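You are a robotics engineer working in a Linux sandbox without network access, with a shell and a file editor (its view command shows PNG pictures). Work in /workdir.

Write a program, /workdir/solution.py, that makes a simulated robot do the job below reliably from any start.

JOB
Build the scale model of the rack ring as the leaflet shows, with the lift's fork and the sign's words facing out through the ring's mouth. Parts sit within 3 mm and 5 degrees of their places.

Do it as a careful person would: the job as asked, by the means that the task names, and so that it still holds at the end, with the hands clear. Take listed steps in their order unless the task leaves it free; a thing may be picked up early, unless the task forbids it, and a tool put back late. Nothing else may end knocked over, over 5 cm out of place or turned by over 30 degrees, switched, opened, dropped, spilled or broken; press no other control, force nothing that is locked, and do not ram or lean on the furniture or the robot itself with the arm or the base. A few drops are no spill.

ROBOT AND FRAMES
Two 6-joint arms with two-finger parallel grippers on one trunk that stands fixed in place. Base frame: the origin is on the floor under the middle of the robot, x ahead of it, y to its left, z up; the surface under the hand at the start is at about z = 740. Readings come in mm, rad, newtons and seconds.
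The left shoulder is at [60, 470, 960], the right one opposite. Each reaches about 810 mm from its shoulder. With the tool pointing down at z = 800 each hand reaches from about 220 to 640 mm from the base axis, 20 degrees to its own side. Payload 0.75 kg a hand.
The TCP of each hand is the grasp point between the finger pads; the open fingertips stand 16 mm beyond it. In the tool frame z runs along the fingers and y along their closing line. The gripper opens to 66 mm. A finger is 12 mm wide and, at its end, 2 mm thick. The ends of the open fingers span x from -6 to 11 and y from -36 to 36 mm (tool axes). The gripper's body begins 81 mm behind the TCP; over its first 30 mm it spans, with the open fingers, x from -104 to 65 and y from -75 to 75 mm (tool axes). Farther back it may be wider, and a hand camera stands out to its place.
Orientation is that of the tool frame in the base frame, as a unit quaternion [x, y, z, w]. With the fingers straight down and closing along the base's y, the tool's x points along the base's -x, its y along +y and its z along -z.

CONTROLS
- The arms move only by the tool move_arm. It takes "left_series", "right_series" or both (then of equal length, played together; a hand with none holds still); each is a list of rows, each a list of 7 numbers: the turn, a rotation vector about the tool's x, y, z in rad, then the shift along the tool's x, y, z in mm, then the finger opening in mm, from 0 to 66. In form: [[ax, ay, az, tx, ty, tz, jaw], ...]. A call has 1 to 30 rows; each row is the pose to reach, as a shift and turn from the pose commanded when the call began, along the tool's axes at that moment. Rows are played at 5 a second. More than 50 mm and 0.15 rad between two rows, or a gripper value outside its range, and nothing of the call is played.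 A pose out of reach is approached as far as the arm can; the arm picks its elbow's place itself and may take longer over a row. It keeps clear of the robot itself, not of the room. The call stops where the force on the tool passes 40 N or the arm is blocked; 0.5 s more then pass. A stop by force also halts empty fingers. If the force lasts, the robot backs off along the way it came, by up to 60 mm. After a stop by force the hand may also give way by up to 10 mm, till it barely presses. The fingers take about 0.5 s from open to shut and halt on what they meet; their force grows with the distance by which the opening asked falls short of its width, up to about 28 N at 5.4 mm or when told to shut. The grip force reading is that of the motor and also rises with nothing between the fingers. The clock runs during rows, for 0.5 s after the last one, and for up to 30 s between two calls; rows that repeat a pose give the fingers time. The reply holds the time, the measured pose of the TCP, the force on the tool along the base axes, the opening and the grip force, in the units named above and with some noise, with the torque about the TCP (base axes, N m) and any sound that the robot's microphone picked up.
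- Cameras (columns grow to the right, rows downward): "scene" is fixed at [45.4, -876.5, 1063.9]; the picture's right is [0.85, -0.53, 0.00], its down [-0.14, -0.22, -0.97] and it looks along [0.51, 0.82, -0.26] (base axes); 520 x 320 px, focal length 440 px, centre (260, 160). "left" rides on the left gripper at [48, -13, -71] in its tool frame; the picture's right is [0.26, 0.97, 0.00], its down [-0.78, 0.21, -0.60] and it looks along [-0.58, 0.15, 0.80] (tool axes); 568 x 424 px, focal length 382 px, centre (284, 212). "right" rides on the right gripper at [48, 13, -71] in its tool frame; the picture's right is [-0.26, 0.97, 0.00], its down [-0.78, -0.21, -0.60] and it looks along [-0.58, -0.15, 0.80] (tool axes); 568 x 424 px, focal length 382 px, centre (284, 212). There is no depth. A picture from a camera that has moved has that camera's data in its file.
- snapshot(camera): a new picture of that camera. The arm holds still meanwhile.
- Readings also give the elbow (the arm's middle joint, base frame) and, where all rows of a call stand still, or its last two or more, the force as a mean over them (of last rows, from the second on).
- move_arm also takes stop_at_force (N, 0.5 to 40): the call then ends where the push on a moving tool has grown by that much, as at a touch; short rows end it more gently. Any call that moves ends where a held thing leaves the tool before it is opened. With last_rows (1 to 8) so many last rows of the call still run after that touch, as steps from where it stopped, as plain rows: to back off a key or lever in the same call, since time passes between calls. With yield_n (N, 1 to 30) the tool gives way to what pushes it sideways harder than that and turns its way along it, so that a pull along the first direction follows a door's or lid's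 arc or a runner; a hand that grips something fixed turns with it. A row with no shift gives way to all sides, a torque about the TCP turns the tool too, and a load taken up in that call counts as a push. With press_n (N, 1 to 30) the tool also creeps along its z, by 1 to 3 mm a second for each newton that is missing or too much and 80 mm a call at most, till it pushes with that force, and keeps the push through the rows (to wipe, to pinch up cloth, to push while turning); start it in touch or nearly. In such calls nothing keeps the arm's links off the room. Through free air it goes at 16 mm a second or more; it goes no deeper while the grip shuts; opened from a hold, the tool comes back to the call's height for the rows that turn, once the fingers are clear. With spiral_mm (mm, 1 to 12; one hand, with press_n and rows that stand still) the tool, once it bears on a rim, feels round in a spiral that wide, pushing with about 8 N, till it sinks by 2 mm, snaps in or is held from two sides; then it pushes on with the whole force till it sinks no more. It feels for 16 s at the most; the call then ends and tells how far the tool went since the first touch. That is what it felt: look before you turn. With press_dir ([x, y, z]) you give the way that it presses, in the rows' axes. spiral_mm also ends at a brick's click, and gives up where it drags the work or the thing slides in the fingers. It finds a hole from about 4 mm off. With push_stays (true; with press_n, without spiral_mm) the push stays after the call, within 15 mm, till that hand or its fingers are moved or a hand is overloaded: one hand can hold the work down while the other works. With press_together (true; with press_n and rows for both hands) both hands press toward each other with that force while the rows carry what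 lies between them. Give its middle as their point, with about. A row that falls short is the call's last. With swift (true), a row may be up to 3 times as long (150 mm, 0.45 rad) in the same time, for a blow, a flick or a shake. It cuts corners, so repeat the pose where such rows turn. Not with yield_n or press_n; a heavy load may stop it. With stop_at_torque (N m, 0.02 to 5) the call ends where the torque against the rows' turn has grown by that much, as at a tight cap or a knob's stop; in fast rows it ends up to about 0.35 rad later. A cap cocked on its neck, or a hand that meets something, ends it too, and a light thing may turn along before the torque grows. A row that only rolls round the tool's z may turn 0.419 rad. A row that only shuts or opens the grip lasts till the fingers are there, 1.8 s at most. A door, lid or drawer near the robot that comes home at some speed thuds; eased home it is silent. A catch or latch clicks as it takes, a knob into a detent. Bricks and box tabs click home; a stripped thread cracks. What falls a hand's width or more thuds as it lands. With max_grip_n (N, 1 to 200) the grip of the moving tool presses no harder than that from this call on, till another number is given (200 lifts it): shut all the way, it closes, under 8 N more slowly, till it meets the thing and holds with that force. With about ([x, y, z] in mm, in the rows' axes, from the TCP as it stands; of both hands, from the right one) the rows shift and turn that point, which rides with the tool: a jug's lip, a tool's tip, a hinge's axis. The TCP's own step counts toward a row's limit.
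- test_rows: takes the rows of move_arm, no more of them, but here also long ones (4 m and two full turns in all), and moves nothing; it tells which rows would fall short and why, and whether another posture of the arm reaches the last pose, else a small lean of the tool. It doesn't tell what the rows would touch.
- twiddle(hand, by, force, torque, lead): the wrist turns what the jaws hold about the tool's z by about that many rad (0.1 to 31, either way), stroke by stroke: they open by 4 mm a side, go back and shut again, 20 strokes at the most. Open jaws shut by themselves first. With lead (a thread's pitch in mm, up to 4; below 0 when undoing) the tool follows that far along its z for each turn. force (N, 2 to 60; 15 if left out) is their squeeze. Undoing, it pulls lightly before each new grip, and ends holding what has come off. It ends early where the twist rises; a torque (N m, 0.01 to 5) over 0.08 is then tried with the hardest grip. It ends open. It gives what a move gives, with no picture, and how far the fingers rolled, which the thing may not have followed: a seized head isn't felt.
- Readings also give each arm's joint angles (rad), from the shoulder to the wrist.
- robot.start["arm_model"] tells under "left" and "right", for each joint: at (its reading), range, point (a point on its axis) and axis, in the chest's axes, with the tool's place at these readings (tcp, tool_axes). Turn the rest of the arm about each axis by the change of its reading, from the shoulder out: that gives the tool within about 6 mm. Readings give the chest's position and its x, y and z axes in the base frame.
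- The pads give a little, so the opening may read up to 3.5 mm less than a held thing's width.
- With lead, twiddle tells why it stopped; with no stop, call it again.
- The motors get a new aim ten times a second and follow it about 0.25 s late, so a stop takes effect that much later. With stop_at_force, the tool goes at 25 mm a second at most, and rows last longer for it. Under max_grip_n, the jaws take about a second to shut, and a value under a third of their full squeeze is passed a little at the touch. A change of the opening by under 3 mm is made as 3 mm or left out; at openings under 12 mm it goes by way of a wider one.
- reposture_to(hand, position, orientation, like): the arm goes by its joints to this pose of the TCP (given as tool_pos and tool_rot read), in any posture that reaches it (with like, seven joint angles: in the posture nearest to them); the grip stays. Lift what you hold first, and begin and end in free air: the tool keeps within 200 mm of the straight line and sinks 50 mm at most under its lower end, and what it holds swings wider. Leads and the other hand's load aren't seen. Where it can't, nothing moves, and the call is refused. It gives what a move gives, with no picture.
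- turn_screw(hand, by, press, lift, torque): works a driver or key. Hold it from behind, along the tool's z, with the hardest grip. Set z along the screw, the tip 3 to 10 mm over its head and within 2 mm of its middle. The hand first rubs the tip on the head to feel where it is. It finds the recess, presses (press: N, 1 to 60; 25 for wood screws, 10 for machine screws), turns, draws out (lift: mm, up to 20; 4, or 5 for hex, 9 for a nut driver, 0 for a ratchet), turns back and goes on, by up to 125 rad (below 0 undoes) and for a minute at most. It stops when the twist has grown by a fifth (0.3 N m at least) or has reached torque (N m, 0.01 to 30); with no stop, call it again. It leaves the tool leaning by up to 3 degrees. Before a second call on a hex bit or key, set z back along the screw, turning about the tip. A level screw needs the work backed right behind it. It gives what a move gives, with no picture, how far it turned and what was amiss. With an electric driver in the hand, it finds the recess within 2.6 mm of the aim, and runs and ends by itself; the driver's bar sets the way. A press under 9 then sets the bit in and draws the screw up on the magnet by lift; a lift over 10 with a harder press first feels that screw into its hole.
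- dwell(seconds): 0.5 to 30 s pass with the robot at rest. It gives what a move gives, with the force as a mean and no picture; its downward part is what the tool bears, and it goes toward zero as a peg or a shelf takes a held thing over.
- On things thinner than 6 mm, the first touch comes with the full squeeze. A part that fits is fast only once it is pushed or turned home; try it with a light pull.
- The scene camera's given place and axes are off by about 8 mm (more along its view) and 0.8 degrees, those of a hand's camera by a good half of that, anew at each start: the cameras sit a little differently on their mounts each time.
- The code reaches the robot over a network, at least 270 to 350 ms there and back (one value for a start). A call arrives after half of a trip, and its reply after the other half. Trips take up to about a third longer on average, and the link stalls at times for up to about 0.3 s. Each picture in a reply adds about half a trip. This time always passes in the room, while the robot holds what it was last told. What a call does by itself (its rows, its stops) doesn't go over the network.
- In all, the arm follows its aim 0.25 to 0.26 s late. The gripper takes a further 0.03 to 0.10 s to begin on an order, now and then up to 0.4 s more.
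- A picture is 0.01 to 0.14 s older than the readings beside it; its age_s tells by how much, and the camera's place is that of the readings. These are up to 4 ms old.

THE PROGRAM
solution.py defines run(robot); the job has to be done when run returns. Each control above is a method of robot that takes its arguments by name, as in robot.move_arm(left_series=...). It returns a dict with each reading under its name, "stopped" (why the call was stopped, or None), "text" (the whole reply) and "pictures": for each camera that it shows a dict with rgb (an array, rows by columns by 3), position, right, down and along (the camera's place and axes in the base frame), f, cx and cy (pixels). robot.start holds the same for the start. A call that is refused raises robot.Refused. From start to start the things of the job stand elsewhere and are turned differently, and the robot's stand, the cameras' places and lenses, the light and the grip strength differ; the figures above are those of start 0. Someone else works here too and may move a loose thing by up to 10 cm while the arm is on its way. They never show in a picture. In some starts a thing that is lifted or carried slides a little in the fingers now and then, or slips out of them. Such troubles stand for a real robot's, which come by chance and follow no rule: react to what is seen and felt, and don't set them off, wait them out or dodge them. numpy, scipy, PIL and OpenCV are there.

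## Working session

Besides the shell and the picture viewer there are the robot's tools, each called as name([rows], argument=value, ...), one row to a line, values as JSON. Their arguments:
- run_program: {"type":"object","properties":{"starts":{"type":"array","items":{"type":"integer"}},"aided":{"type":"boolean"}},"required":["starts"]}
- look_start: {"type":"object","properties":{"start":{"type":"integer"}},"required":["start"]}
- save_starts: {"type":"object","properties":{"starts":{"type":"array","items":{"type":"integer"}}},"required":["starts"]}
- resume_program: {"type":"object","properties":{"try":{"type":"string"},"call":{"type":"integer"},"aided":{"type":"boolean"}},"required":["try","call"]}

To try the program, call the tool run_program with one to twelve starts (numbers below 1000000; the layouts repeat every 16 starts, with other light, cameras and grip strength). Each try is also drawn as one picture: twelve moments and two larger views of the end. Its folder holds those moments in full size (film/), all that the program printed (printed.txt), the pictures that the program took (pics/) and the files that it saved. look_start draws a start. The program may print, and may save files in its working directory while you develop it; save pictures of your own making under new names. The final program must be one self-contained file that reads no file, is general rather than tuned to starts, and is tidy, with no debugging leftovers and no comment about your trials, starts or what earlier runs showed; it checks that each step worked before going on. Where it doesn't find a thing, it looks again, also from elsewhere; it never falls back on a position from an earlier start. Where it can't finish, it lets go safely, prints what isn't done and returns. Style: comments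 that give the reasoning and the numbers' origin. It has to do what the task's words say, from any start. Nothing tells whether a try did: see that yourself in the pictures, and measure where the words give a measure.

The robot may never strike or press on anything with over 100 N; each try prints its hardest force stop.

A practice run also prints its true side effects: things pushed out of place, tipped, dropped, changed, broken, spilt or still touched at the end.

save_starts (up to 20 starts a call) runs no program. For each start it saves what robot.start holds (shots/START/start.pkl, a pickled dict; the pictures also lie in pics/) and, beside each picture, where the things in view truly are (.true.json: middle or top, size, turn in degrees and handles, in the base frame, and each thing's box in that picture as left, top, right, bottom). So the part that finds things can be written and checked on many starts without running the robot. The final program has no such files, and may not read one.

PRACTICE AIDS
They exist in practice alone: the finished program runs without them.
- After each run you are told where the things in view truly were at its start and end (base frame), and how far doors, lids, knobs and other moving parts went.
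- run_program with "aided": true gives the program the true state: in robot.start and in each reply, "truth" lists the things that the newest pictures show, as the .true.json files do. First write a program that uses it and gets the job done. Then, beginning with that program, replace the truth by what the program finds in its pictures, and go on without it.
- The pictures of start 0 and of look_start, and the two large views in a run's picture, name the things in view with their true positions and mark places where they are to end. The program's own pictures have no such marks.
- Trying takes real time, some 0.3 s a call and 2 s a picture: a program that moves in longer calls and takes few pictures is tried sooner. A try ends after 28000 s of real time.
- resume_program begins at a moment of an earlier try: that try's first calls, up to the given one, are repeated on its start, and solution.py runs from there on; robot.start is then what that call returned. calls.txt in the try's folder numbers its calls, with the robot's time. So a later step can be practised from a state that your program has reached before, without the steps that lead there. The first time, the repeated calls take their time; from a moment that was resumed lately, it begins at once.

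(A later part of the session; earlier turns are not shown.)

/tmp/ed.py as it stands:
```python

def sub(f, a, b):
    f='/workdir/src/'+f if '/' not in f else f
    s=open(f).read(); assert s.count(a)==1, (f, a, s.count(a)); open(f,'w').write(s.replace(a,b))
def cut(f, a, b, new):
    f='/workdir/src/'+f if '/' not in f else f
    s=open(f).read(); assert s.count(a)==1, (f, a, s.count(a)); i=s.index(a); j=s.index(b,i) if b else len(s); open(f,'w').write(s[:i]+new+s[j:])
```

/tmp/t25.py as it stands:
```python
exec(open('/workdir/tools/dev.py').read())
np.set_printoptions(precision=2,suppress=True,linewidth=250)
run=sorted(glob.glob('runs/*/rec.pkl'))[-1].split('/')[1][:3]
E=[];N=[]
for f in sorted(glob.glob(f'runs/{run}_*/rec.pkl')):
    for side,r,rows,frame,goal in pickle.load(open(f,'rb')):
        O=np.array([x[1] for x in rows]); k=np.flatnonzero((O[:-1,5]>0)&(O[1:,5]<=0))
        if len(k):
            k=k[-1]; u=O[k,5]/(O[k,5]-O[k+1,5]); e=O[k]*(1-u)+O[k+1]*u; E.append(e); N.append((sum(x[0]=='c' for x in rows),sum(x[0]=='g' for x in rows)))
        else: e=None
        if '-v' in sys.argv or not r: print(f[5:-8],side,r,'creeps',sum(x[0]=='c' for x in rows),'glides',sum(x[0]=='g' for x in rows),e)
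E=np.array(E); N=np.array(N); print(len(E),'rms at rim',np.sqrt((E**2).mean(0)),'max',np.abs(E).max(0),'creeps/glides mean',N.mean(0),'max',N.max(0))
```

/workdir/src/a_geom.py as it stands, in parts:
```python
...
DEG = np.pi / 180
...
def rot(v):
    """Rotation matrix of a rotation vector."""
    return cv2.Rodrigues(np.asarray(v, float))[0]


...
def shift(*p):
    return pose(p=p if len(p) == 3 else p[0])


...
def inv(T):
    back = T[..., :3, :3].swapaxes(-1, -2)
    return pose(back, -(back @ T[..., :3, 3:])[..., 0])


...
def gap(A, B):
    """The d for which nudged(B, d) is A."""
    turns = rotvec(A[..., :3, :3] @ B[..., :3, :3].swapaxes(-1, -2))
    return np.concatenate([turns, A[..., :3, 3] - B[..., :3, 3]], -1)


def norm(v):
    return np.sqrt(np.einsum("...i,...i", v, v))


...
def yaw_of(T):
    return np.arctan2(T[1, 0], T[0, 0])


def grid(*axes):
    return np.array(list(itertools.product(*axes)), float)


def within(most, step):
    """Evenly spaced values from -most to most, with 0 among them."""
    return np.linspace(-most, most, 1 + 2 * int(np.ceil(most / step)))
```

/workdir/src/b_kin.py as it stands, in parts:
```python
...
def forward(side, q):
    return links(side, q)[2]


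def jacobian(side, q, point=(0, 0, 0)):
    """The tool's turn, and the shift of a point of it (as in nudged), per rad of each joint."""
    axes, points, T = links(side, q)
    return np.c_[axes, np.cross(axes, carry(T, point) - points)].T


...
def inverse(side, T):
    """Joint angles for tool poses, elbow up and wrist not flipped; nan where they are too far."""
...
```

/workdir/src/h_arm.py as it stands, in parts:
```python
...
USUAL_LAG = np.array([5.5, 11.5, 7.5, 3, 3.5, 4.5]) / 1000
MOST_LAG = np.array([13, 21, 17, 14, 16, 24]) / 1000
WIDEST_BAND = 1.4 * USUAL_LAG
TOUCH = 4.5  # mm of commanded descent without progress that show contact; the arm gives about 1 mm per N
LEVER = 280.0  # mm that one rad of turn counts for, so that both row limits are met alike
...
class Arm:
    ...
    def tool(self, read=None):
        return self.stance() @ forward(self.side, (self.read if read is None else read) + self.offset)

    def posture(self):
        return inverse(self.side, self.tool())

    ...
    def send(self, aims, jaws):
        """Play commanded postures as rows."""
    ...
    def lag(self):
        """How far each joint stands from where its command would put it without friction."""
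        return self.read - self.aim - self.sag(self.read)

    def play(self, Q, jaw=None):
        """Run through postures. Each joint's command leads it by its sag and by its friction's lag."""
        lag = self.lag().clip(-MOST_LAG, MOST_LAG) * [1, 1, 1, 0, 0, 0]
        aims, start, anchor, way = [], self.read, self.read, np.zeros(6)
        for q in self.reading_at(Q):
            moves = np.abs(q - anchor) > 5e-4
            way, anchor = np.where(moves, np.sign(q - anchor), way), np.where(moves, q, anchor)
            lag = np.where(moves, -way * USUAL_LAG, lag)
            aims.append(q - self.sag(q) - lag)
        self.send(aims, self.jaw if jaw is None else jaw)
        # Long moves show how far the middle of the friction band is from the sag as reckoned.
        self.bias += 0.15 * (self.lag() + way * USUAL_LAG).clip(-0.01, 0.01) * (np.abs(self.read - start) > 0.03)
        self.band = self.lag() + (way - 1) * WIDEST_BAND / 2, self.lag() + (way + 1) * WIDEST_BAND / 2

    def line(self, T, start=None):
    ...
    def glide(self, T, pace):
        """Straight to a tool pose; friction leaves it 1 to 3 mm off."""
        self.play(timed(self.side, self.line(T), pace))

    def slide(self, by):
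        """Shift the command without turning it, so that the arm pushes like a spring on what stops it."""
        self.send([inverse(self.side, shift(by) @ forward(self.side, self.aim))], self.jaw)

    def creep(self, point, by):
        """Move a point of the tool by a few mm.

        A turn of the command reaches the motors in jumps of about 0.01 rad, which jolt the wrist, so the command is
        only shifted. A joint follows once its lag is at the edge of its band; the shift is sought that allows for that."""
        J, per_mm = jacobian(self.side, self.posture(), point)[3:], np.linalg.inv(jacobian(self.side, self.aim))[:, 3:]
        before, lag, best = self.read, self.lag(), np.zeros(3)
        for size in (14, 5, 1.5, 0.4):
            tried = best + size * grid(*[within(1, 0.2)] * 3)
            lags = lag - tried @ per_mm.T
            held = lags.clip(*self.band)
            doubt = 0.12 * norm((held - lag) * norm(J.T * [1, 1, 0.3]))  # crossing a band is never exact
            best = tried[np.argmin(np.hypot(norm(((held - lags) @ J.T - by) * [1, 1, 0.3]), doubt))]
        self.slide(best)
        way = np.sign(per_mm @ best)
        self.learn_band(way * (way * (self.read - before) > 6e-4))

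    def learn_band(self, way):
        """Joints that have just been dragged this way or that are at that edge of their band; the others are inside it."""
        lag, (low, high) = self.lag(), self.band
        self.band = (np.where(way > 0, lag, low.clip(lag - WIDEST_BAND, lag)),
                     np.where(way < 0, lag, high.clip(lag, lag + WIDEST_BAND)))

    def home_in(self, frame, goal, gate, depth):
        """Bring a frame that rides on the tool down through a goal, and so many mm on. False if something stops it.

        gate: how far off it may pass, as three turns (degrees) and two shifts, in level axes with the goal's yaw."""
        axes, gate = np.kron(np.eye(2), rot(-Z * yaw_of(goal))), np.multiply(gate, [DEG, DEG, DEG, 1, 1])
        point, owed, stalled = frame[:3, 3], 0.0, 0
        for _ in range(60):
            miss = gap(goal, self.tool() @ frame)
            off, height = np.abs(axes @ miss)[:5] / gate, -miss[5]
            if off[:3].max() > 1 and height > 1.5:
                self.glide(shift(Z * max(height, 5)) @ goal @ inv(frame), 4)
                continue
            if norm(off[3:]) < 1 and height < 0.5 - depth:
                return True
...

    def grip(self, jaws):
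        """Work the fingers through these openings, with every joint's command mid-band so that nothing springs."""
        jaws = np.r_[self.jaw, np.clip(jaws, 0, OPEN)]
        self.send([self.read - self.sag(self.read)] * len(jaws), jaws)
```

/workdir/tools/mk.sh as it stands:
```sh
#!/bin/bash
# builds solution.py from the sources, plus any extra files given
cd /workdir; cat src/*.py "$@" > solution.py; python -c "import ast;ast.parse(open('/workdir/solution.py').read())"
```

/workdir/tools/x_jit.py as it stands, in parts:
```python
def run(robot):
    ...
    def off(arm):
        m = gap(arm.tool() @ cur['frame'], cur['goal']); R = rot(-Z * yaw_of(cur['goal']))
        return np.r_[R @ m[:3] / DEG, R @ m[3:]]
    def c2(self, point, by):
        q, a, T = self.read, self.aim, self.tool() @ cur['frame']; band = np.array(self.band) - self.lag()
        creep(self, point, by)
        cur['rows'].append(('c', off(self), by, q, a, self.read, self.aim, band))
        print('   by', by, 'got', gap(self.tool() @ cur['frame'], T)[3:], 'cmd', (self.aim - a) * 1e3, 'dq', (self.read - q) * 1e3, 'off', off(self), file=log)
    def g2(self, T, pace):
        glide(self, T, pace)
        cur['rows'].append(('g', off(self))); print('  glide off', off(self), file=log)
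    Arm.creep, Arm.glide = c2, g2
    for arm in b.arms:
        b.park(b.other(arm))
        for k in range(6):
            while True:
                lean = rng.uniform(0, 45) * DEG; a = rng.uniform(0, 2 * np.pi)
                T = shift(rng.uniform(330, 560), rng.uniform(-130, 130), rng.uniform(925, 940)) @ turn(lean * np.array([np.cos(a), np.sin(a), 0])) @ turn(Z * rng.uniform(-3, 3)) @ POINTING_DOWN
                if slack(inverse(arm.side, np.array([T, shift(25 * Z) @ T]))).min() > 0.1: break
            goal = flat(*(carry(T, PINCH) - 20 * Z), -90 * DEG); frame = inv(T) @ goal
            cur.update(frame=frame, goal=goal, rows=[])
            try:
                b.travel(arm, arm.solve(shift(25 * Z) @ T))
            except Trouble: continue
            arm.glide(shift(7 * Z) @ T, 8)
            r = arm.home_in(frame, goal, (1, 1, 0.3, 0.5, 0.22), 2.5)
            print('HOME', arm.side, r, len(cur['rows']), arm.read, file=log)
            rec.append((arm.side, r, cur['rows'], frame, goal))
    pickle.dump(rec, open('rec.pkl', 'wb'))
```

```bash
cd /workdir; python /tmp/t25.py -v; head -60 runs/024_start4/log.txt | cut -c1-210
```

```text
024_start4 left True creeps 16 glides 3 [-0.46  0.12 -0.08 -0.42 -0.05 -0.  ]
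024_start4 left True creeps 14 glides 1 [ 0.05  0.04  0.2   0.36 -0.02  0.  ]
024_start4 left True creeps 7 glides 1 [-0.11 -0.13  0.54 -0.14 -0.13 -0.  ]
024_start4 left True creeps 21 glides 1 [-0.45  0.49  0.01 -0.19  0.16 -0.  ]
024_start4 left True creeps 8 glides 1 [-0.28 -0.06  0.1  -0.03  0.1   0.  ]
024_start4 left True creeps 16 glides 2 [-0.16 -0.03  0.37 -0.24  0.11 -0.  ]
024_start4 right True creeps 4 glides 1 [ 0.06 -0.01  0.11  0.25  0.04 -0.  ]
024_start4 right False creeps 7 glides 2 None
024_start4 right True creeps 6 glides 1 [ 0.12 -0.17  0.41  0.59 -0.42  0.  ]
024_start4 right True creeps 54 glides 3 [ 0.52  0.22  0.14 -0.03 -0.24  0.  ]
024_start4 right True creeps 4 glides 1 [ 0.18  0.02 -0.22  0.36 -0.09  0.  ]
024_start4 right True creeps 4 glides 1 [-0.16 -0.22  0.25  0.34 -2.77  0.  ]
11 rms at rim [0.28 0.19 0.27 0.31 0.85 0.  ] max [0.52 0.49 0.54 0.59 2.77 0.  ] creeps/glides mean [14.    1.45] max [54  3]
  glide off [-0.4  0.3 -0.  -0.4 -1.4  0.5]
   by [ 1.4 -0.4  1.3] got [ 0.  -1.5  6.5] cmd [-10.6  13.9 -42.8   8.   28.4 -14.5] dq [  0.2   1.3 -23.4   5.5  19.1  -7.7] off [-0.3  0.1 -0.4  1.1 -1.3  7. ]
  glide off [-0.2  0.4  0.  -0.5  0.1  1.7]
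   by [-0.1 -0.5  0.1] got [0.  0.2 0.5] cmd [ 0.   1.8 -0.4 -0.1 -1.4  0.1] dq [-0.1 -1.4  1.  -0.4 -0.1  1.4] off [-0.1  0.3  0.1 -0.7  0.1  2.2]
   by [-0.1 -0.7 -0.4] got [ 0.3 -0.1  0.6] cmd [ 0.1  0.9  4.1 -0.3 -5.   0.5] dq [-0.3 -1.   0.7  0.  -2.   0.2] off [-0.1  0.2  0.1 -0.6  0.4  2.8]
   by [-0.4 -0.6 -1. ] got [ 0.8  0.7 -1.8] cmd [10.   1.3  3.2 -7.1 -3.9 12.5] dq [ 0.1  0.6  5.4 -7.1 -6.6 11.9] off [ 0.   0.2  0.6 -1.3  1.3  0.9]
   by [-1.3 -1.3  0.9] got [-1.4 -1.6  0.1] cmd [ 3.3 -0.  -0.2 -2.3  0.5  4. ] dq [ 3.6 -0.1 -0.  -2.  -0.2  5.8] off [ 0.   0.1  0.7  0.3 -0.2  1.1]
   by [ 0.2  0.3 -2. ] got [ 0.2  0.  -0.9] cmd [-0.   0.8  6.9 -0.4 -7.7  0.6] dq [ 0.2 -0.7  4.8 -1.9 -5.6  0.2] off [0.1 0.1 0.7 0.3 0.  0.2]
   by [-0.   0.3 -2. ] got [ 0.3 -0.3  0.2] cmd [ 0.2 -0.5  6.6 -0.4 -6.1  0.8] dq [ 0.  -0.2  0.8 -0.1 -3.   0.8] off [0.2 0.  0.7 0.6 0.3 0.4]
   by [-0.3  0.6  1.4] got [-1.6  0.7 -1.2] cmd [-0.5 -9.5 -0.3  0.8  9.7 -1.4] dq [ 1.1 -3.1  8.1 -0.2  0.3  0.2] off [ 0.   0.2  0.7 -0.  -1.3 -0.9]
   by [ 1.3 -0.   2.7] got [-0.9  0.4 -0.1] cmd [ -7.9   5.6 -10.2   5.7   4.1 -10.1] dq [-0.4 -0.5 -0.4  3.6  5.  -0.1] off [-0.3  0.3  0.7 -0.4 -2.2 -1. ]
   by [ 2.2 -0.4  2.8] got [ 0.9 -0.8  2.7] cmd [-2.3 10.8 -9.1  1.5 -1.8 -2.7] dq [-0.9 -1.3 -4.3  2.8 -1.3 -2.7] off [-0.1 -0.1  0.6  0.4 -1.3  1.7]
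  glide off [-0.3  0.  -0.  -0.6 -0.9  4.4]
   by [ 0.9 -0.6 -2. ] got [ 1.5 -0.9 -0.1] cmd [-0.3  7.  -6.7  0.2 -0.3 -0.3] dq [ -0.8   7.7 -13.3   0.9   3.3  -2.1] off [-0.2 -0.1 -0.1  0.3  0.6  4.4]
   by [-0.6  0.3 -2. ] got [-0.  -0.  -0.1] cmd [ 0.  -8.9  7.5  0.   1.4 -0. ] dq [-0.   0.8 -1.4  0.3  1.2  0.1] off [-0.3 -0.1 -0.1  0.3  0.6  4.2]
   by [-0.6  0.3 -2. ] got [ 0.   0.1 -0. ] cmd [ 0.1 -1.7  5.4 -0.2 -3.7  0.4] dq [-0.1 -0.   0.1 -0.   0.1 -0. ] off [-0.3 -0.1 -0.1  0.3  0.6  4.2]
   by [-0.6  0.3 -2. ] got [-0.6  0.4 -1.7] cmd [-0.1 -2.9  5.7 -0.  -2.8  0.1] dq [ 0.2  0.4  3.8 -0.1 -0.6  0.2] off [-0.4  0.1 -0.1 -0.1  0.1  2.5]
   by [-0.1 -0.1 -2. ] got [-0.1  0.3 -2.6] cmd [ 0.1  0.6  6.7 -0.3 -7.3  0.6] dq [-0.4 -0.   8.5  0.2 -7.4  0.1] off [-0.5  0.1 -0.1 -0.4 -0.1 -0.1]
   by [ 0.1 -0.4 -2. ] got [ 0.1  0.  -3. ] cmd [ 0.   2.4  6.9 -0.4 -9.3  0.6] dq [ -0.2   0.3   9.6  -0.  -10.6   0.1] off [-0.4  0.1 -0.1 -0.5  0.  -3.1]
HOME left True 19 [ 0.8  0.8  0.8 -0.1  1.  -0.8]
  glide off [-0.1  0.3 -0.   0.2  0.3  3.9]
   by [-0.3  0.2 -2. ] got [-0.6  1.1 -1.8] cmd [ 0.1 -2.9 12.1 -0.  -9.2 -0.1] dq [ -0.5  -6.9  18.9   0.2 -10.8  -0.2] off [-0.2  0.3  0.  -0.9 -0.3  2.1]
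   by [ 0.3 -0.9 -0.3] got [ 0.5 -0.5  0.1] cmd [-0.1  3.6  1.  -0.  -4.7 -0.2] dq [-0.2 -0.7  1.   0.1 -3.9 -0.1] off [-0.1  0.2  0.  -0.4  0.2  2.2]
   by [-0.2 -0.4 -0.4] got [ 0.1 -0.2 -0.9] cmd [-0.1  0.6  1.4  0.  -2.  -0.2] dq [ 0.1 -0.9  4.6 -0.1 -4.9 -0. ] off [-0.   0.1  0.  -0.2  0.3  1.3]
   by [-0.3 -0.2  0.5] got [0.  0.  0.2] cmd [-0.1 -0.5 -2.3  0.   2.8 -0. ] dq [-0.1 -0.3 -0.  -0.   0.2 -0. ] off [-0.   0.1  0.  -0.3  0.3  1.4]
   by [-0.3 -0.3  0.4] got [-0.3  0.7  0.1] cmd [-0.2  0.1 -1.1  0.   1.1 -0.2] dq [-0.3 -0.3  0.3 -0.2  3.1 -0.1] off [-0.1  0.3  0.  -1.   0.   1.5]
   by [-0.  -1.   0.3] got [ 0.7 -0.9  0.1] cmd [ 0.1  4.  -1.1 -0.  -2.9  0. ] dq [-0.1 -0.3 -0.   0.  -4.7 -0. ] off [ 0.1  0.   0.1 -0.1  0.7  1.6]
   by [-0.7 -0.1  0.2] got [-0.4  0.5  0.1] cmd [ 8.1 -1.4 -0.6 -0.2  1.8  8.2] dq [ 0.   0.  -0.5  0.2  3.3  0. ] off [-0.1  0.2  0.  -0.6  0.3  1.8]
   by [-0.3 -0.6  0. ] got [0.  0.  0.1] cmd [ 1.1  0.4  1.  -0.  -1.4  1. ] dq [ 0.1 -0.2 -0.1 -0.3  0.2  0. ] off [-0.   0.2  0.  -0.6  0.3  1.9]
   by [-0.3 -0.6 -0.1] got [ 0.1 -0.2  0.2] cmd [ 1.1 -0.6  1.9 -0.  -1.3  1.1] dq [ 0.1  0.3 -1.4  0.   0.4  0. ] off [-0.   0.1  0.  -0.5  0.4  2.2]
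   by [-0.4 -0.5 -0.4] got [-0.2 -0.1  0.3] cmd [ 1.1 -0.   1.6 -0.  -1.6  1.1] dq [ 0.3 -0.7  0.3  0.  -0.2  1.7] off [ 0.   0.1  0.1 -0.3  0.2  2.5]
   by [-0.2 -0.3 -0.7] got [ 0.1 -0.9  0.1] cmd [ 0.7  0.3  2.2 -0.  -2.5  0.6] dq [ 0.9 -0.3  0.1 -0.1 -3.4  1.8] off [ 0.1 -0.   0.2  0.6  0.3  2.6]
   by [-0.3  0.6 -0.8] got [ 0.1 -0.3 -0.7] cmd [-0.3 -3.9  8.6  0.  -4.8 -0.4] dq [ 0.   0.3  1.7  0.4 -2.9  0.5] off [ 0.1 -0.1  0.2  0.9  0.4  1.9]
   by [-0.4  0.9 -0.1] got [-0.8  1.  -3.8] cmd [ 0.1 -5.8 11.  -0.  -5.2 -0.1] dq [ 0.  -0.4 13.5 -0.2 -7.1 -0. ] off [-0.   0.2  0.2 -0.2 -0.4 -1.9]
   by [ 0. -0. -1.] got [-0.4  0.3 -2. ] cmd [-0.1 -0.1  3.5  0.  -3.4 -0.2] dq [ 0.3 -0.2  7.2 -0.1 -4.6  0. ] off [-0.1  0.3  0.2 -0.5 -0.9 -3.9]
HOME left True 15 [ 0.9  0.8  0.8  0.   1.6 -0.1]
  glide off [-0.2 -0.1  0.   0.4 -0.1  6.3]
   by [ 0.1  0.4 -3. ] got [-0.5  0.6 -3.9] cmd [ -0.2  -0.3  10.6   0.  -10.3   0.1] dq [ -0.   -0.2  13.6  -0.2 -11.3   0.1] off [-0.3 -0.   0.  -0.2 -0.6  2.4]
   by [ 0.6 -0.2 -0.6] got [ 1.2  0.5 -1. ] cmd [-4.3  2.5  1.6 -0.3 -4.2 -4.2] dq [-2.4 -0.4  3.8 -0.1 -6.  -0.4] off [-0.2 -0.1  0.1 -0.7  0.6  1.4]
   by [-0.6 -0.7  0.4] got [ 0.2  0.4 -0.2] cmd [ 7.6  0.8 -0.2  0.6 -0.4  7.7] dq [-0.9 -0.3  1.3  0.3 -0.6  3. ] off [-0.2 -0.1  0.4 -1.1  0.8  1.2]
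   by [-0.8 -1.1  0.6] got [ 0.  -0.   0.2] cmd [ 2.6  4.  -5.   0.2  1.1  2.6] dq [-0.  -0.2 -0.1  0.   0.1  2. ] off [-0.2 -0.1  0.5 -1.1  0.8  1.3]
   by [-0.8 -1.1  0.5] got [-0.8 -0.9 -0.1] cmd [ 2.6  1.6 -1.2  0.2 -0.3  2.6] dq [ 2.5 -0.1  0.3 -0.2 -0.7  4.1] off [-0.1 -0.1  0.6 -0.2  0.   1.3]
   by [-0.  -0.2 -2. ] got [-0.1 -0.1 -1.4] cmd [ 0.2 -6.4 14.4  0.  -8.1  0.4] dq [ 0.2  0.   4.5  0.3 -4.8  0.1] off [-0.1 -0.1  0.5 -0.1 -0.1 -0.1]
   by [ 0.1 -0.1 -2. ] got [-0.1  0.1 -2. ] cmd [-0.2  1.5  6.6 -0.  -8.1 -0. ] dq [ 0.1 -0.4  7.3 -0.1 -7.3 -0.3] off [-0.1 -0.1  0.5 -0.2 -0.2 -2.1]
HOME left True 8 [ 0.8  0.7  1.  -0.   1.6 -1.9]
  glide off [-0.3 -0.2  0.  -0.2 -0.2  6.9]
   by [ 0.2 -0.2 -2. ] got [ 0.6 -0.4 -2.4] cmd [-0.   3.   2.5  0.5 -5.4 -1.2] dq [-0.2  4.1  2.1  0.2 -6.9 -1.9] off [-0.3 -0.2  0.   0.2  0.4  4.5]
   by [-0.4  0.2 -2. ] got [-0.6  0.6 -2.1] cmd [ 0.1  0.6  6.1  0.6 -6.6 -1.3] dq [ 0.1  0.2  6.8  0.8 -5.8  0.1] off [-0.3 -0.2  0.1 -0.3 -0.2  2.4]
   by [ 0.2 -0.3 -0.6] got [ 0.8 -0.1 -1.8] cmd [ 0.1  2.1  0.   0.2 -2.1 -0.3] dq [-0.6  3.9  0.  -1.  -3.3 -0.1] off [-0.3 -0.1  0.1 -0.3  0.6  0.7]
   by [-0.6 -0.3  1.1] got [-0.2 -0.  -1.2] cmd [ 8.  -1.4 -0.2 -1.7  0.   8.8] dq [ 3.   0.1  3.6 -5.6 -5.3  2.1] off [-0.   0.1  0.  -0.3  0.3 -0.6]
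   by [-0.3 -0.3  2.4] got [-1.7  1.1  0.2] cmd [ -3.6   2.5 -16.3  -0.7  14.2  -0.9] dq [ 0.9  0.1 -1.7 -0.6 10.8  1.6] off [-0.4  0.4 -0.  -1.4 -1.3 -0.4]
   by [ 1.3 -1.4  2.2] got [ 1.3 -1.7  3.8] cmd [  1.    3.7 -13.3  -1.1   9.2   3.1] dq [  0.1   0.2 -13.1  -0.3   8.8   1.3] off [-0.3  0.3 -0.1  0.3 -0.1  3.4]
   by [ 0.1  0.3 -2. ] got [ 0.2 -0.2 -0.8] cmd [-3.   4.2 -0.1  0.9 -3.5 -4. ] dq [-0.   3.3 -2.5 -0.1  1.6 -0. ] off [-0.4  0.4 -0.1  0.5  0.1  2.6]
   by [-0.1  0.5 -0.8] got [-0.2  0.1  0.4] cmd [-0.7 -7.  -0.  -0.5  7.   0.8] dq [ 0.   0.4 -2.2 -0.1  4.   0.1] off [-0.4  0.5 -0.1  0.3 -0.1  3. ]
   by [ 0.1  0.3 -2. ] got [ 0.9 -0.7 -0.4] cmd [ -0.7  -0.8  13.1   1.3 -12.   -3.4] dq [-0.1 -0.4  2.6 -0.1 -8.5  0.2] off [-0.2  0.2 -0.   1.1  0.8  2.6]
   by [-0.8  1.1 -0.8] got [-1.1  1.3 -1.9] cmd [-0.2 -4.5  4.1 -0.   0.4 -0.1] dq [-0.1  0.1  5.9  0.  -0.7 -0.1] off [-0.4  0.4 -0.  -0.3 -0.3  0.7]
   by [ 0.3 -0.3  1.1] got [ 0.2 -0.1 -0.1] cmd [-0.1  2.8 -0.   0.3 -2.7 -0.7] dq [-0.2 -0.   0.6  0.2 -1.9 -0.1] off [-0.3  0.4  0.  -0.1 -0.   0.6]
   by [ 0.  -0.1 -2. ] got [ 0.7 -0.6 -1.3] cmd [  0.1   3.    7.9   1.  -10.7  -2.2] dq [ -0.    0.4   4.6   0.2 -10.5   0.1] off [-0.1  0.2  0.1  0.5  0.7 -0.7]
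   by [-0.7  0.5  2.5] got [-1.7  1.5  0.6] cmd [  1.5  -0.4 -19.7  -2.2  19.5   5.8] dq [ 0.1 -0.1 -3.  -0.1 14.1 -0.1] off [-0.6  0.6 -0.  -1.1 -1.  -0.1]
   by [ 1.  -1.1  1.9] got [ 0.6 -0.8  1.8] cmd [ 0.1  4.  -6.  -0.2  1.9  0.6] dq [-0.  -0.4 -5.4  0.1  3.  -0.3] off [-0.5  0.5 -0.1 -0.2 -0.4  1.7]
```

```bash
cd /workdir; cat > /tmp/e4.py <<'EOF'
exec(open('/tmp/ed.py').read())
cut('h_arm.py','    def slide(self, by):','    def grip(self, jaws):','''    def slide(self, by):
        """Shift the command without turning it, and note where that leaves each joint in its band."""
        aim, read = self.aim, self.read
        self.send([inverse(self.side, shift(by) @ forward(self.side, aim))], self.jaw)
        asked, moved = self.aim - aim, self.read - read
        dragged = np.sign(asked) * moved > 6e-4
        self.trail = np.where(dragged, -np.sign(asked) * BAND, (self.trail + moved - asked).clip(-BAND, BAND))

    def creep(self, point, by):
        """Move a point of the tool by a few mm.

        A turn of the command reaches the motors in jumps of about 0.01 rad, which jolt the wrist, so the command is
        only shifted. A joint follows once it trails at the edge of its band; the shift is sought that allows for that."""
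        J, per_mm = jacobian(self.side, self.posture(), point)[3:], np.linalg.inv(jacobian(self.side, self.aim))[:, 3:]
        best, care = np.zeros(3), np.array([1, 1, 0.4])
        for size in (9, 3, 0.8):
            tried = best + size * grid(*[within(1, 0.2)] * 3)
            trails = self.trail - tried @ per_mm.T
            held = trails.clip(-BAND, BAND)
            doubt = 0.1 * norm((held - self.trail) * norm(J.T * care))  # crossing a band is never exact
            best = tried[np.argmin(np.hypot(norm(((held - trails) @ J.T - by) * care), doubt))]
        self.slide(best)

    def home_in(self, frame, goal, gate, depth):
        """Bring a frame that rides on the tool down through a goal, and so many mm on. False if something stops it.

        gate: how far off it should pass at most, as three turns (degrees) and two shifts, in level axes with the goal's yaw.
        It is steered on a steady way down, as joints that keep their direction follow best."""
        axes, gate = np.kron(np.eye(2), rot(-Z * yaw_of(goal))), np.multiply(gate, [DEG, DEG, DEG, 1, 1])

        def state():
            miss = gap(goal, self.tool() @ frame)
            return miss, (axes @ miss)[:5] / gate, -miss[5]

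        for _ in range(5):
            self.glide(shift(16 * Z) @ goal @ inv(frame), 10)
            self.glide(shift(10 * Z) @ goal @ inv(frame), 4)
            self.slide(-2 * Z)
            if np.abs(state()[1][:3]).max() < 1:
                break
        (miss, off, height), owed = state(), 0.0
        for step in range(30):
            if height < 0.5 - depth:
                return True
            waits = norm(off[3:]) > 1 and height > 0.5 and step < 16
            sink = np.clip(height - 3.5, 0.2, 1.5) if waits else np.clip(height + depth, 1.0, 2.0)
            self.creep(frame[:3, 3], np.r_[miss[3:5] * (height > -0.5), -sink])
            before, (miss, off, height) = height, state()
            owed = 0.0 if before - height > 0.4 * sink else owed + sink - before + height
            if owed > TOUCH + 1.5:
                break
        return False

''')
sub('h_arm.py','''        self.band = self.lag() + (way - 1) * WIDEST_BAND / 2, self.lag() + (way + 1) * WIDEST_BAND / 2
''','''        self.trail = self.lag().clip(-BAND, BAND)
''')
sub('h_arm.py','''WIDEST_BAND = 1.4 * USUAL_LAG
''','''BAND = np.array([5, 10, 6.5, 1.8, 1.8, 3]) / 1000
''')
s=open('/workdir/tools/x_jit.py').read()
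s=s.replace("band = np.array(self.band) - self.lag()","band = self.trail").replace("            arm.glide(shift(7 * Z) @ T, 8)\n","").replace("for k in range(6):","for k in range(9):")
open('/workdir/tools/x_jit.py','w').write(s)
EOF
python /tmp/e4.py; tools/mk.sh tools/x_jit.py
```

```text
(no output)
```

run_program(starts=[4,13], aided=true)

```text
start 4: the program ran to its end; ended at 390 s after 317 calls; force stops 0; side effects: none; picture: runs/025_start4/film.png
truly, at the start (base frame, mm): model board middle [432.0, -91.0, 750.0], turned -84.0 degrees; red footed rack section middle [574.0, 293.0, 800.0], turned -20.0 degrees; rack section middle [291.0, 316.0, 794.0], turned 28.0 degrees; rack section middle [408.0, 160.0, 794.0], turned -95.0 degrees; rack section middle [561.0, 129.0, 794.0], turned -20.0 degrees; green footed rack section middle [574.0, -486.0, 800.0], turned -31.0 degrees; model pedestal middle [272.0, -334.0, 753.0], turned 11.0 degrees; model lift mast middle [457.0, -330.0, 788.0], turned -90.0 degrees; model lift fork middle [580.0, -370.0, 749.0], turned 43.0 degrees; model bin middle [302.0, -402.0, 748.0], turned -11.0 degrees; model tie beam middle [453.0, -522.0, 744.0], turned -70.0 degrees; model sign middle [519.0, -330.0, 760.0], turned -90.0 degrees
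truly, at the end (base frame, mm): model board middle [432.0, -91.0, 750.0], turned -84.0 degrees; red footed rack section middle [574.0, 293.0, 800.0], turned -20.0 degrees; rack section middle [291.0, 316.0, 794.0], turned 28.0 degrees; rack section middle [408.0, 160.0, 794.0], turned -95.0 degrees; rack section middle [561.0, 129.0, 794.0], turned -20.0 degrees; green footed rack section middle [574.0, -486.0, 800.0], turned -31.0 degrees; model pedestal middle [272.0, -334.0, 753.0], turned 11.0 degrees; model lift mast middle [457.0, -330.0, 788.0], turned -90.0 degrees; model lift fork middle [580.0, -370.0, 749.0], turned 43.0 degrees; model bin middle [302.0, -402.0, 748.0], turned -11.0 degrees; model tie beam middle [453.0, -522.0, 744.0], turned -70.0 degrees; model sign middle [519.0, -330.0, 760.0], turned -90.0 degrees; leaflet middle [745.0, -151.0, 873.0], turned -94.0 degrees

start 13: the program ran to its end; ended at 417 s after 295 calls; force stops 0; side effects: none; picture: runs/025_start13/film.png
truly, at the start (base frame, mm): model board middle [453.0, -14.0, 750.0], turned -95.0 degrees; red footed rack section middle [436.0, 440.0, 800.0], turned -163.0 degrees; rack section middle [302.0, 361.0, 794.0], turned 68.0 degrees; rack section middle [416.0, 271.0, 794.0], turned -97.0 degrees; rack section middle [557.0, 229.0, 794.0], turned 22.0 degrees; green footed rack section middle [640.0, -381.0, 800.0], turned -35.0 degrees; model pedestal middle [446.0, -289.0, 753.0], turned 169.0 degrees; model lift mast middle [507.0, -230.0, 788.0], turned -90.0 degrees; model lift fork middle [362.0, -205.0, 749.0], turned 111.0 degrees; model bin middle [264.0, -94.0, 748.0], turned 177.0 degrees; model tie beam middle [374.0, -419.0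, 744.0], turned -88.0 degrees; model sign middle [569.0, -230.0, 760.0], turned -90.0 degrees
truly, at the end (base frame, mm): model board middle [453.0, -14.0, 750.0], turned -95.0 degrees; red footed rack section middle [436.0, 440.0, 800.0], turned -163.0 degrees; rack section middle [302.0, 361.0, 794.0], turned 68.0 degrees; rack section middle [416.0, 271.0, 794.0], turned -97.0 degrees; rack section middle [557.0, 229.0, 794.0], turned 22.0 degrees; green footed rack section middle [640.0, -381.0, 800.0], turned -35.0 degrees; model pedestal middle [446.0, -289.0, 753.0], turned 169.0 degrees; model lift mast middle [507.0, -230.0, 788.0], turned -90.0 degrees; model lift fork middle [362.0, -205.0, 749.0], turned 111.0 degrees; model bin middle [264.0, -94.0, 748.0], turned 177.0 degrees; model tie beam middle [374.0, -419.0, 744.0], turned -88.0 degrees; model sign middle [569.0, -230.0, 760.0], turned -90.0 degrees; leaflet middle [770.0, 94.0, 873.0], turned -94.0 degrees
```

```bash
cd /workdir; python /tmp/t25.py -v | cut -c5-
```

```text
start13 left True creeps 7 glides 2 [-0.3   0.02 -0.57 -0.72 -0.27  0.  ]
start13 left True creeps 20 glides 2 [-0.61  0.75 -0.13  0.16 -0.41  0.  ]
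start13 left True creeps 10 glides 2 [-0.45  0.66  0.56  0.18 -0.26  0.  ]
start13 left True creeps 14 glides 2 [ 0.01  0.02 -0.22  0.35 -0.92  0.  ]
start13 left True creeps 7 glides 2 [ 0.16 -0.1   0.02  0.17 -0.14 -0.  ]
start13 left True creeps 10 glides 2 [ 0.19  0.5  -0.51 -0.5  -0.69  0.  ]
start13 left True creeps 8 glides 2 [ 0.24 -0.13 -0.05 -0.84  0.41 -0.  ]
start13 left True creeps 17 glides 2 [ 0.19 -0.31  0.03 -0.22 -0.71  0.  ]
start13 left True creeps 16 glides 2 [-0.3   0.28  0.35  0.05  1.53  0.  ]
start13 right True creeps 9 glides 2 [0.05 0.   0.1  0.38 0.29 0.  ]
start13 right True creeps 9 glides 2 [-0.09 -0.12  0.05  0.19  0.31  0.  ]
start13 right True creeps 14 glides 2 [-0.06  0.15  0.68 -0.33  0.49  0.  ]
start13 right True creeps 9 glides 6 [-0.45 -0.45  0.36  0.11  0.25 -0.  ]
start13 right True creeps 12 glides 2 [-0.04  0.06  0.34 -0.56 -0.12 -0.  ]
start13 right True creeps 11 glides 2 [ 0.15  0.18  0.23 -0.78  0.13  0.  ]
start13 right True creeps 10 glides 2 [-0.25 -0.12  0.49  0.03  0.81  0.  ]
start13 right True creeps 16 glides 2 [ 0.46  0.5  -0.47 -0.34  0.03  0.  ]
start13 right True creeps 7 glides 2 [-0.02 -0.23  0.15  0.04 -0.08  0.  ]
start4 left True creeps 6 glides 2 [ 0.39  0.07 -0.24  0.57 -0.06 -0.  ]
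start4 left True creeps 15 glides 2 [-0.28 -0.06 -0.52 -0.53  0.18  0.  ]
start4 left True creeps 14 glides 2 [-0.28  0.64  0.31 -0.61  0.11 -0.  ]
start4 left True creeps 19 glides 2 [-0.37  0.3  -0.64  0.14 -0.17 -0.  ]
start4 left True creeps 15 glides 2 [-0.58  0.43 -0.49  0.16 -0.13  0.  ]
start4 left True creeps 9 glides 2 [ 0.94 -0.62 -0.86  0.19  0.32  0.  ]
start4 left True creeps 9 glides 2 [-0.18 -0.07  0.17 -0.59  0.06  0.  ]
start4 left True creeps 17 glides 2 [-0.24  0.48  0.44 -0.06 -0.16  0.  ]
start4 left True creeps 9 glides 2 [-0.23  0.08 -0.16 -0.71  0.39  0.  ]
start4 right True creeps 21 glides 2 [-0.37 -0.79  0.32  0.01  0.14  0.  ]
start4 right True creeps 15 glides 2 [-0.48 -0.44 -0.4  -0.07  0.16 -0.  ]
start4 right True creeps 9 glides 2 [ 0.   -0.05  0.57  0.04 -0.54  0.  ]
start4 right True creeps 16 glides 4 [ 0.95  1.05  0.2  -0.02 -0.06  0.  ]
start4 right True creeps 19 glides 2 [ 0.13  0.39 -0.01 -0.06 -0.85  0.  ]
start4 right True creeps 9 glides 2 [ 0.03 -0.06 -0.36 -0.67 -0.79  0.  ]
start4 right True creeps 8 glides 2 [ 0.11 -0.04 -0.08  0.12  0.48  0.  ]
start4 right True creeps 8 glides 2 [-0.12 -0.03 -0.    0.58 -0.04  0.  ]
start4 right True creeps 20 glides 2 [0.54 0.15 0.19 0.59 0.46 0.  ]
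ms at rim [0.37 0.39 0.38 0.41 0.48 0.  ] max [0.95 1.05 0.86 0.84 1.53 0.  ] creeps/glides mean [12.33  2.17] max [21  6]
```

```bash
cd /workdir && wc -l src/*.py && cat src/h_arm.py
```

```text
    97 src/a_geom.py
    94 src/b_kin.py
   134 src/c_shape.py
   193 src/d_parts.py
   296 src/e_fit.py
    59 src/f_find.py
   167 src/g_world.py
   189 src/h_arm.py
   144 src/i_bench.py
   342 src/j_look.py
   132 src/k_plan.py
   314 src/l_build.py
  2161 total
# ======================================================================================
# Driving a soft arm
# ======================================================================================

class Trouble(Exception):
    """A step that didn't work out."""


class GiveUp(Exception):
    """The job can't be finished."""


OPEN = 66.0
# Measured from readings against commands, per joint: the sag (rad per N m of weight), the lag that
# friction usually leaves (rad) and the most that it leaves in free air.
SAG = np.array([0, 2.7, 2.7, 9, 9, 0]) / 1000
USUAL_LAG = np.array([5.5, 11.5, 7.5, 3, 3.5, 4.5]) / 1000
MOST_LAG = np.array([13, 21, 17, 14, 16, 24]) / 1000
BAND = np.array([5, 10, 6.5, 1.8, 1.8, 3]) / 1000
TOUCH = 4.5  # mm of commanded descent without progress that show contact; the arm gives about 1 mm per N
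LEVER = 280.0  # mm that one rad of turn counts for, so that both row limits are met alike


def span(A, B):
    """How far apart tool poses are, in mm of shift or its worth in turn."""
    cosine = ((A[..., :3, :3] * B[..., :3, :3]).sum((-1, -2)) - 1) / 2
    return np.maximum(norm(A[..., :3, 3] - B[..., :3, 3]), LEVER * np.arccos(cosine.clip(-1, 1)))


def timed(side, Q, pace):
    """One posture per row along Q, at most pace mm apart, starting and ending gently."""
    T = forward(side, Q)
    steps = np.maximum(span(T[1:], T[:-1]), LEVER * np.abs(np.diff(Q, axis=0)).max(1) * 0.7) + 1e-6
    done = np.cumsum(steps) - steps / 2
    speed = np.minimum(pace, np.sqrt(2 * 14 * np.minimum(done, steps.sum() - done)))  # 14 mm per row squared
    clock = np.r_[0, np.cumsum(steps / speed)]
    ticks = np.linspace(0, clock[-1], int(np.ceil(clock[-1])) + 1)[1:]
    return np.stack([np.interp(ticks, clock, q) for q in Q.T], 1)


class Arm:
    """Postures are true ones: the readings, corrected by the joints' offsets and the tilt of the arm's foot."""

    def __init__(self, robot, side):
        self.robot, self.side = robot, side
        self.offset, self.tilt, self.bias = np.zeros(6), np.zeros(2), np.zeros(6)
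        self.load = self.hold = self.span = None  # the held Part, its pose in the tool's frame, and its width
        self.jaw, self.aim = OPEN, None  # as commanded
        self.note(robot.start)
        self.lens = Picture(robot.start["pictures"][side])  # stands in for pictures yet to be taken
        self.mount = self.given_mount = inv(self.tool()) @ self.lens.given

    def note(self, reply):
        self.read, self.width = joints_read(self.side, reply), reply[self.side + "_width"]
        if self.load:
            self.load.T = self.tool() @ self.hold

    def stance(self):
        return shift(SHOULDER[self.side]) @ turn([*self.tilt, 0]) @ shift(-SHOULDER[self.side])

    def tool(self, read=None):
        return self.stance() @ forward(self.side, (self.read if read is None else read) + self.offset)

    def posture(self):
        return inverse(self.side, self.tool())

    def reading_at(self, Q):
        return inverse(self.side, inv(self.stance()) @ forward(self.side, Q)) - self.offset

    def solve(self, T):
        Q = inverse(self.side, T)
        if np.min(slack(Q)) < -0.06:
            raise Trouble("the pose is out of reach")
        return Q

    def sag(self, q):
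        return SAG * gravity(self.side, q) + self.bias

    def rest(self):
        """Put the command where the arm is. Rows are relative to it, and no reading tells it."""
        self.aim = self.read - self.sag(self.read)
        T = forward(self.side, self.aim)
        self.note(self.robot.reposture_to(hand=self.side, position=T[:3, 3], like=np.insert(self.aim, 2, 0),
                                          orientation=Rotation.from_matrix(T[:3, :3]).as_quat()))

    def send(self, aims, jaws):
        """Play commanded postures as rows."""
        rows = [(self.aim, self.jaw)]
        for aim, jaw in zip(aims, np.broadcast_to(jaws, len(aims))):
            last = rows[-1][0]
            parts = 1 + int(span(forward(self.side, aim), forward(self.side, last)) / 41)
            rows += [(last + (aim - last) * (k + 1) / parts, float(jaw)) for k in range(parts)]
        for batch in (rows[k:k + 30] for k in range(1, len(rows), 30)):
            moves = inv(forward(self.side, self.aim)) @ forward(self.side, np.array([aim for aim, _ in batch]))
            series = [[*rotvec(M[:3, :3]), *M[:3, 3], jaw] for M, (_, jaw) in zip(moves, batch)]
            reply = self.robot.move_arm(**{self.side + "_series": np.array(series)})
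            self.aim, self.jaw = batch[-1]
            self.note(reply)
            if reply["stopped"] or "as far as the arm can" in reply["text"]:
                self.rest()
                raise Trouble(f"the {self.side} arm was stopped: {reply['stopped'] or 'out of reach'}")

    def lag(self):
        """How far each joint stands from where its command would put it without friction."""
        return self.read - self.aim - self.sag(self.read)

    def play(self, Q, jaw=None):
        """Run through postures. Each joint's command leads it by its sag and by its friction's lag."""
        lag = self.lag().clip(-MOST_LAG, MOST_LAG) * [1, 1, 1, 0, 0, 0]
        aims, start, anchor, way = [], self.read, self.read, np.zeros(6)
        for q in self.reading_at(Q):
            moves = np.abs(q - anchor) > 5e-4
            way, anchor = np.where(moves, np.sign(q - anchor), way), np.where(moves, q, anchor)
            lag = np.where(moves, -way * USUAL_LAG, lag)
            aims.append(q - self.sag(q) - lag)
        self.send(aims, self.jaw if jaw is None else jaw)
        # Long moves show how far the middle of the friction band is from the sag as reckoned.
        self.bias += 0.15 * (self.lag() + way * USUAL_LAG).clip(-0.01, 0.01) * (np.abs(self.read - start) > 0.03)
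        self.trail = self.lag().clip(-BAND, BAND)

    def line(self, T, start=None):
        """Postures along the straight way to a tool pose."""
        start = self.tool() if start is None else start
        d = gap(T, start)
        return self.solve(np.array([nudged(start, d * u) for u in np.linspace(0, 1, 3 + int(span(T, start) / 4))]))

    def glide(self, T, pace):
        """Straight to a tool pose; friction leaves it 1 to 3 mm off."""
        self.play(timed(self.side, self.line(T), pace))

    def slide(self, by):
        """Shift the command without turning it, and note where that leaves each joint in its band."""
        aim, read = self.aim, self.read
        self.send([inverse(self.side, shift(by) @ forward(self.side, aim))], self.jaw)
        asked, moved = self.aim - aim, self.read - read
        dragged = np.sign(asked) * moved > 6e-4
        self.trail = np.where(dragged, -np.sign(asked) * BAND, (self.trail + moved - asked).clip(-BAND, BAND))

    def creep(self, point, by):
        """Move a point of the tool by a few mm.

        A turn of the command reaches the motors in jumps of about 0.01 rad, which jolt the wrist, so the command is
        only shifted. A joint follows once it trails at the edge of its band; the shift is sought that allows for that."""
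        J, per_mm = jacobian(self.side, self.posture(), point)[3:], np.linalg.inv(jacobian(self.side, self.aim))[:, 3:]
        best, care = np.zeros(3), np.array([1, 1, 0.4])
        for size in (9, 3, 0.8):
            tried = best + size * grid(*[within(1, 0.2)] * 3)
            trails = self.trail - tried @ per_mm.T
            held = trails.clip(-BAND, BAND)
            doubt = 0.1 * norm((held - self.trail) * norm(J.T * care))  # crossing a band is never exact
            best = tried[np.argmin(np.hypot(norm(((held - trails) @ J.T - by) * care), doubt))]
        self.slide(best)

    def home_in(self, frame, goal, gate, depth):
        """Bring a frame that rides on the tool down through a goal, and so many mm on. False if something stops it.

        gate: how far off it should pass at most, as three turns (degrees) and two shifts, in level axes with the goal's yaw.
        It is steered on a steady way down, as joints that keep their direction follow best."""
        axes, gate = np.kron(np.eye(2), rot(-Z * yaw_of(goal))), np.multiply(gate, [DEG, DEG, DEG, 1, 1])

        def state():
            miss = gap(goal, self.tool() @ frame)
            return miss, (axes @ miss)[:5] / gate, -miss[5]

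        for _ in range(5):
            self.glide(shift(16 * Z) @ goal @ inv(frame), 10)
            self.glide(shift(10 * Z) @ goal @ inv(frame), 4)
            self.slide(-2 * Z)
            if np.abs(state()[1][:3]).max() < 1:
                break
        (miss, off, height), owed = state(), 0.0
        for step in range(30):
            if height < 0.5 - depth:
                return True
            waits = norm(off[3:]) > 1 and height > 0.5 and step < 16
            sink = np.clip(height - 3.5, 0.2, 1.5) if waits else np.clip(height + depth, 1.0, 2.0)
            self.creep(frame[:3, 3], np.r_[miss[3:5] * (height > -0.5), -sink])
            before, (miss, off, height) = height, state()
            owed = 0.0 if before - height > 0.4 * sink else owed + sink - before + height
            if owed > TOUCH + 1.5:
                break
        return False

    def grip(self, jaws):
        """Work the fingers through these openings, with every joint's command mid-band so that nothing springs."""
        jaws = np.r_[self.jaw, np.clip(jaws, 0, OPEN)]
        self.send([self.read - self.sag(self.read)] * len(jaws), jaws)
```

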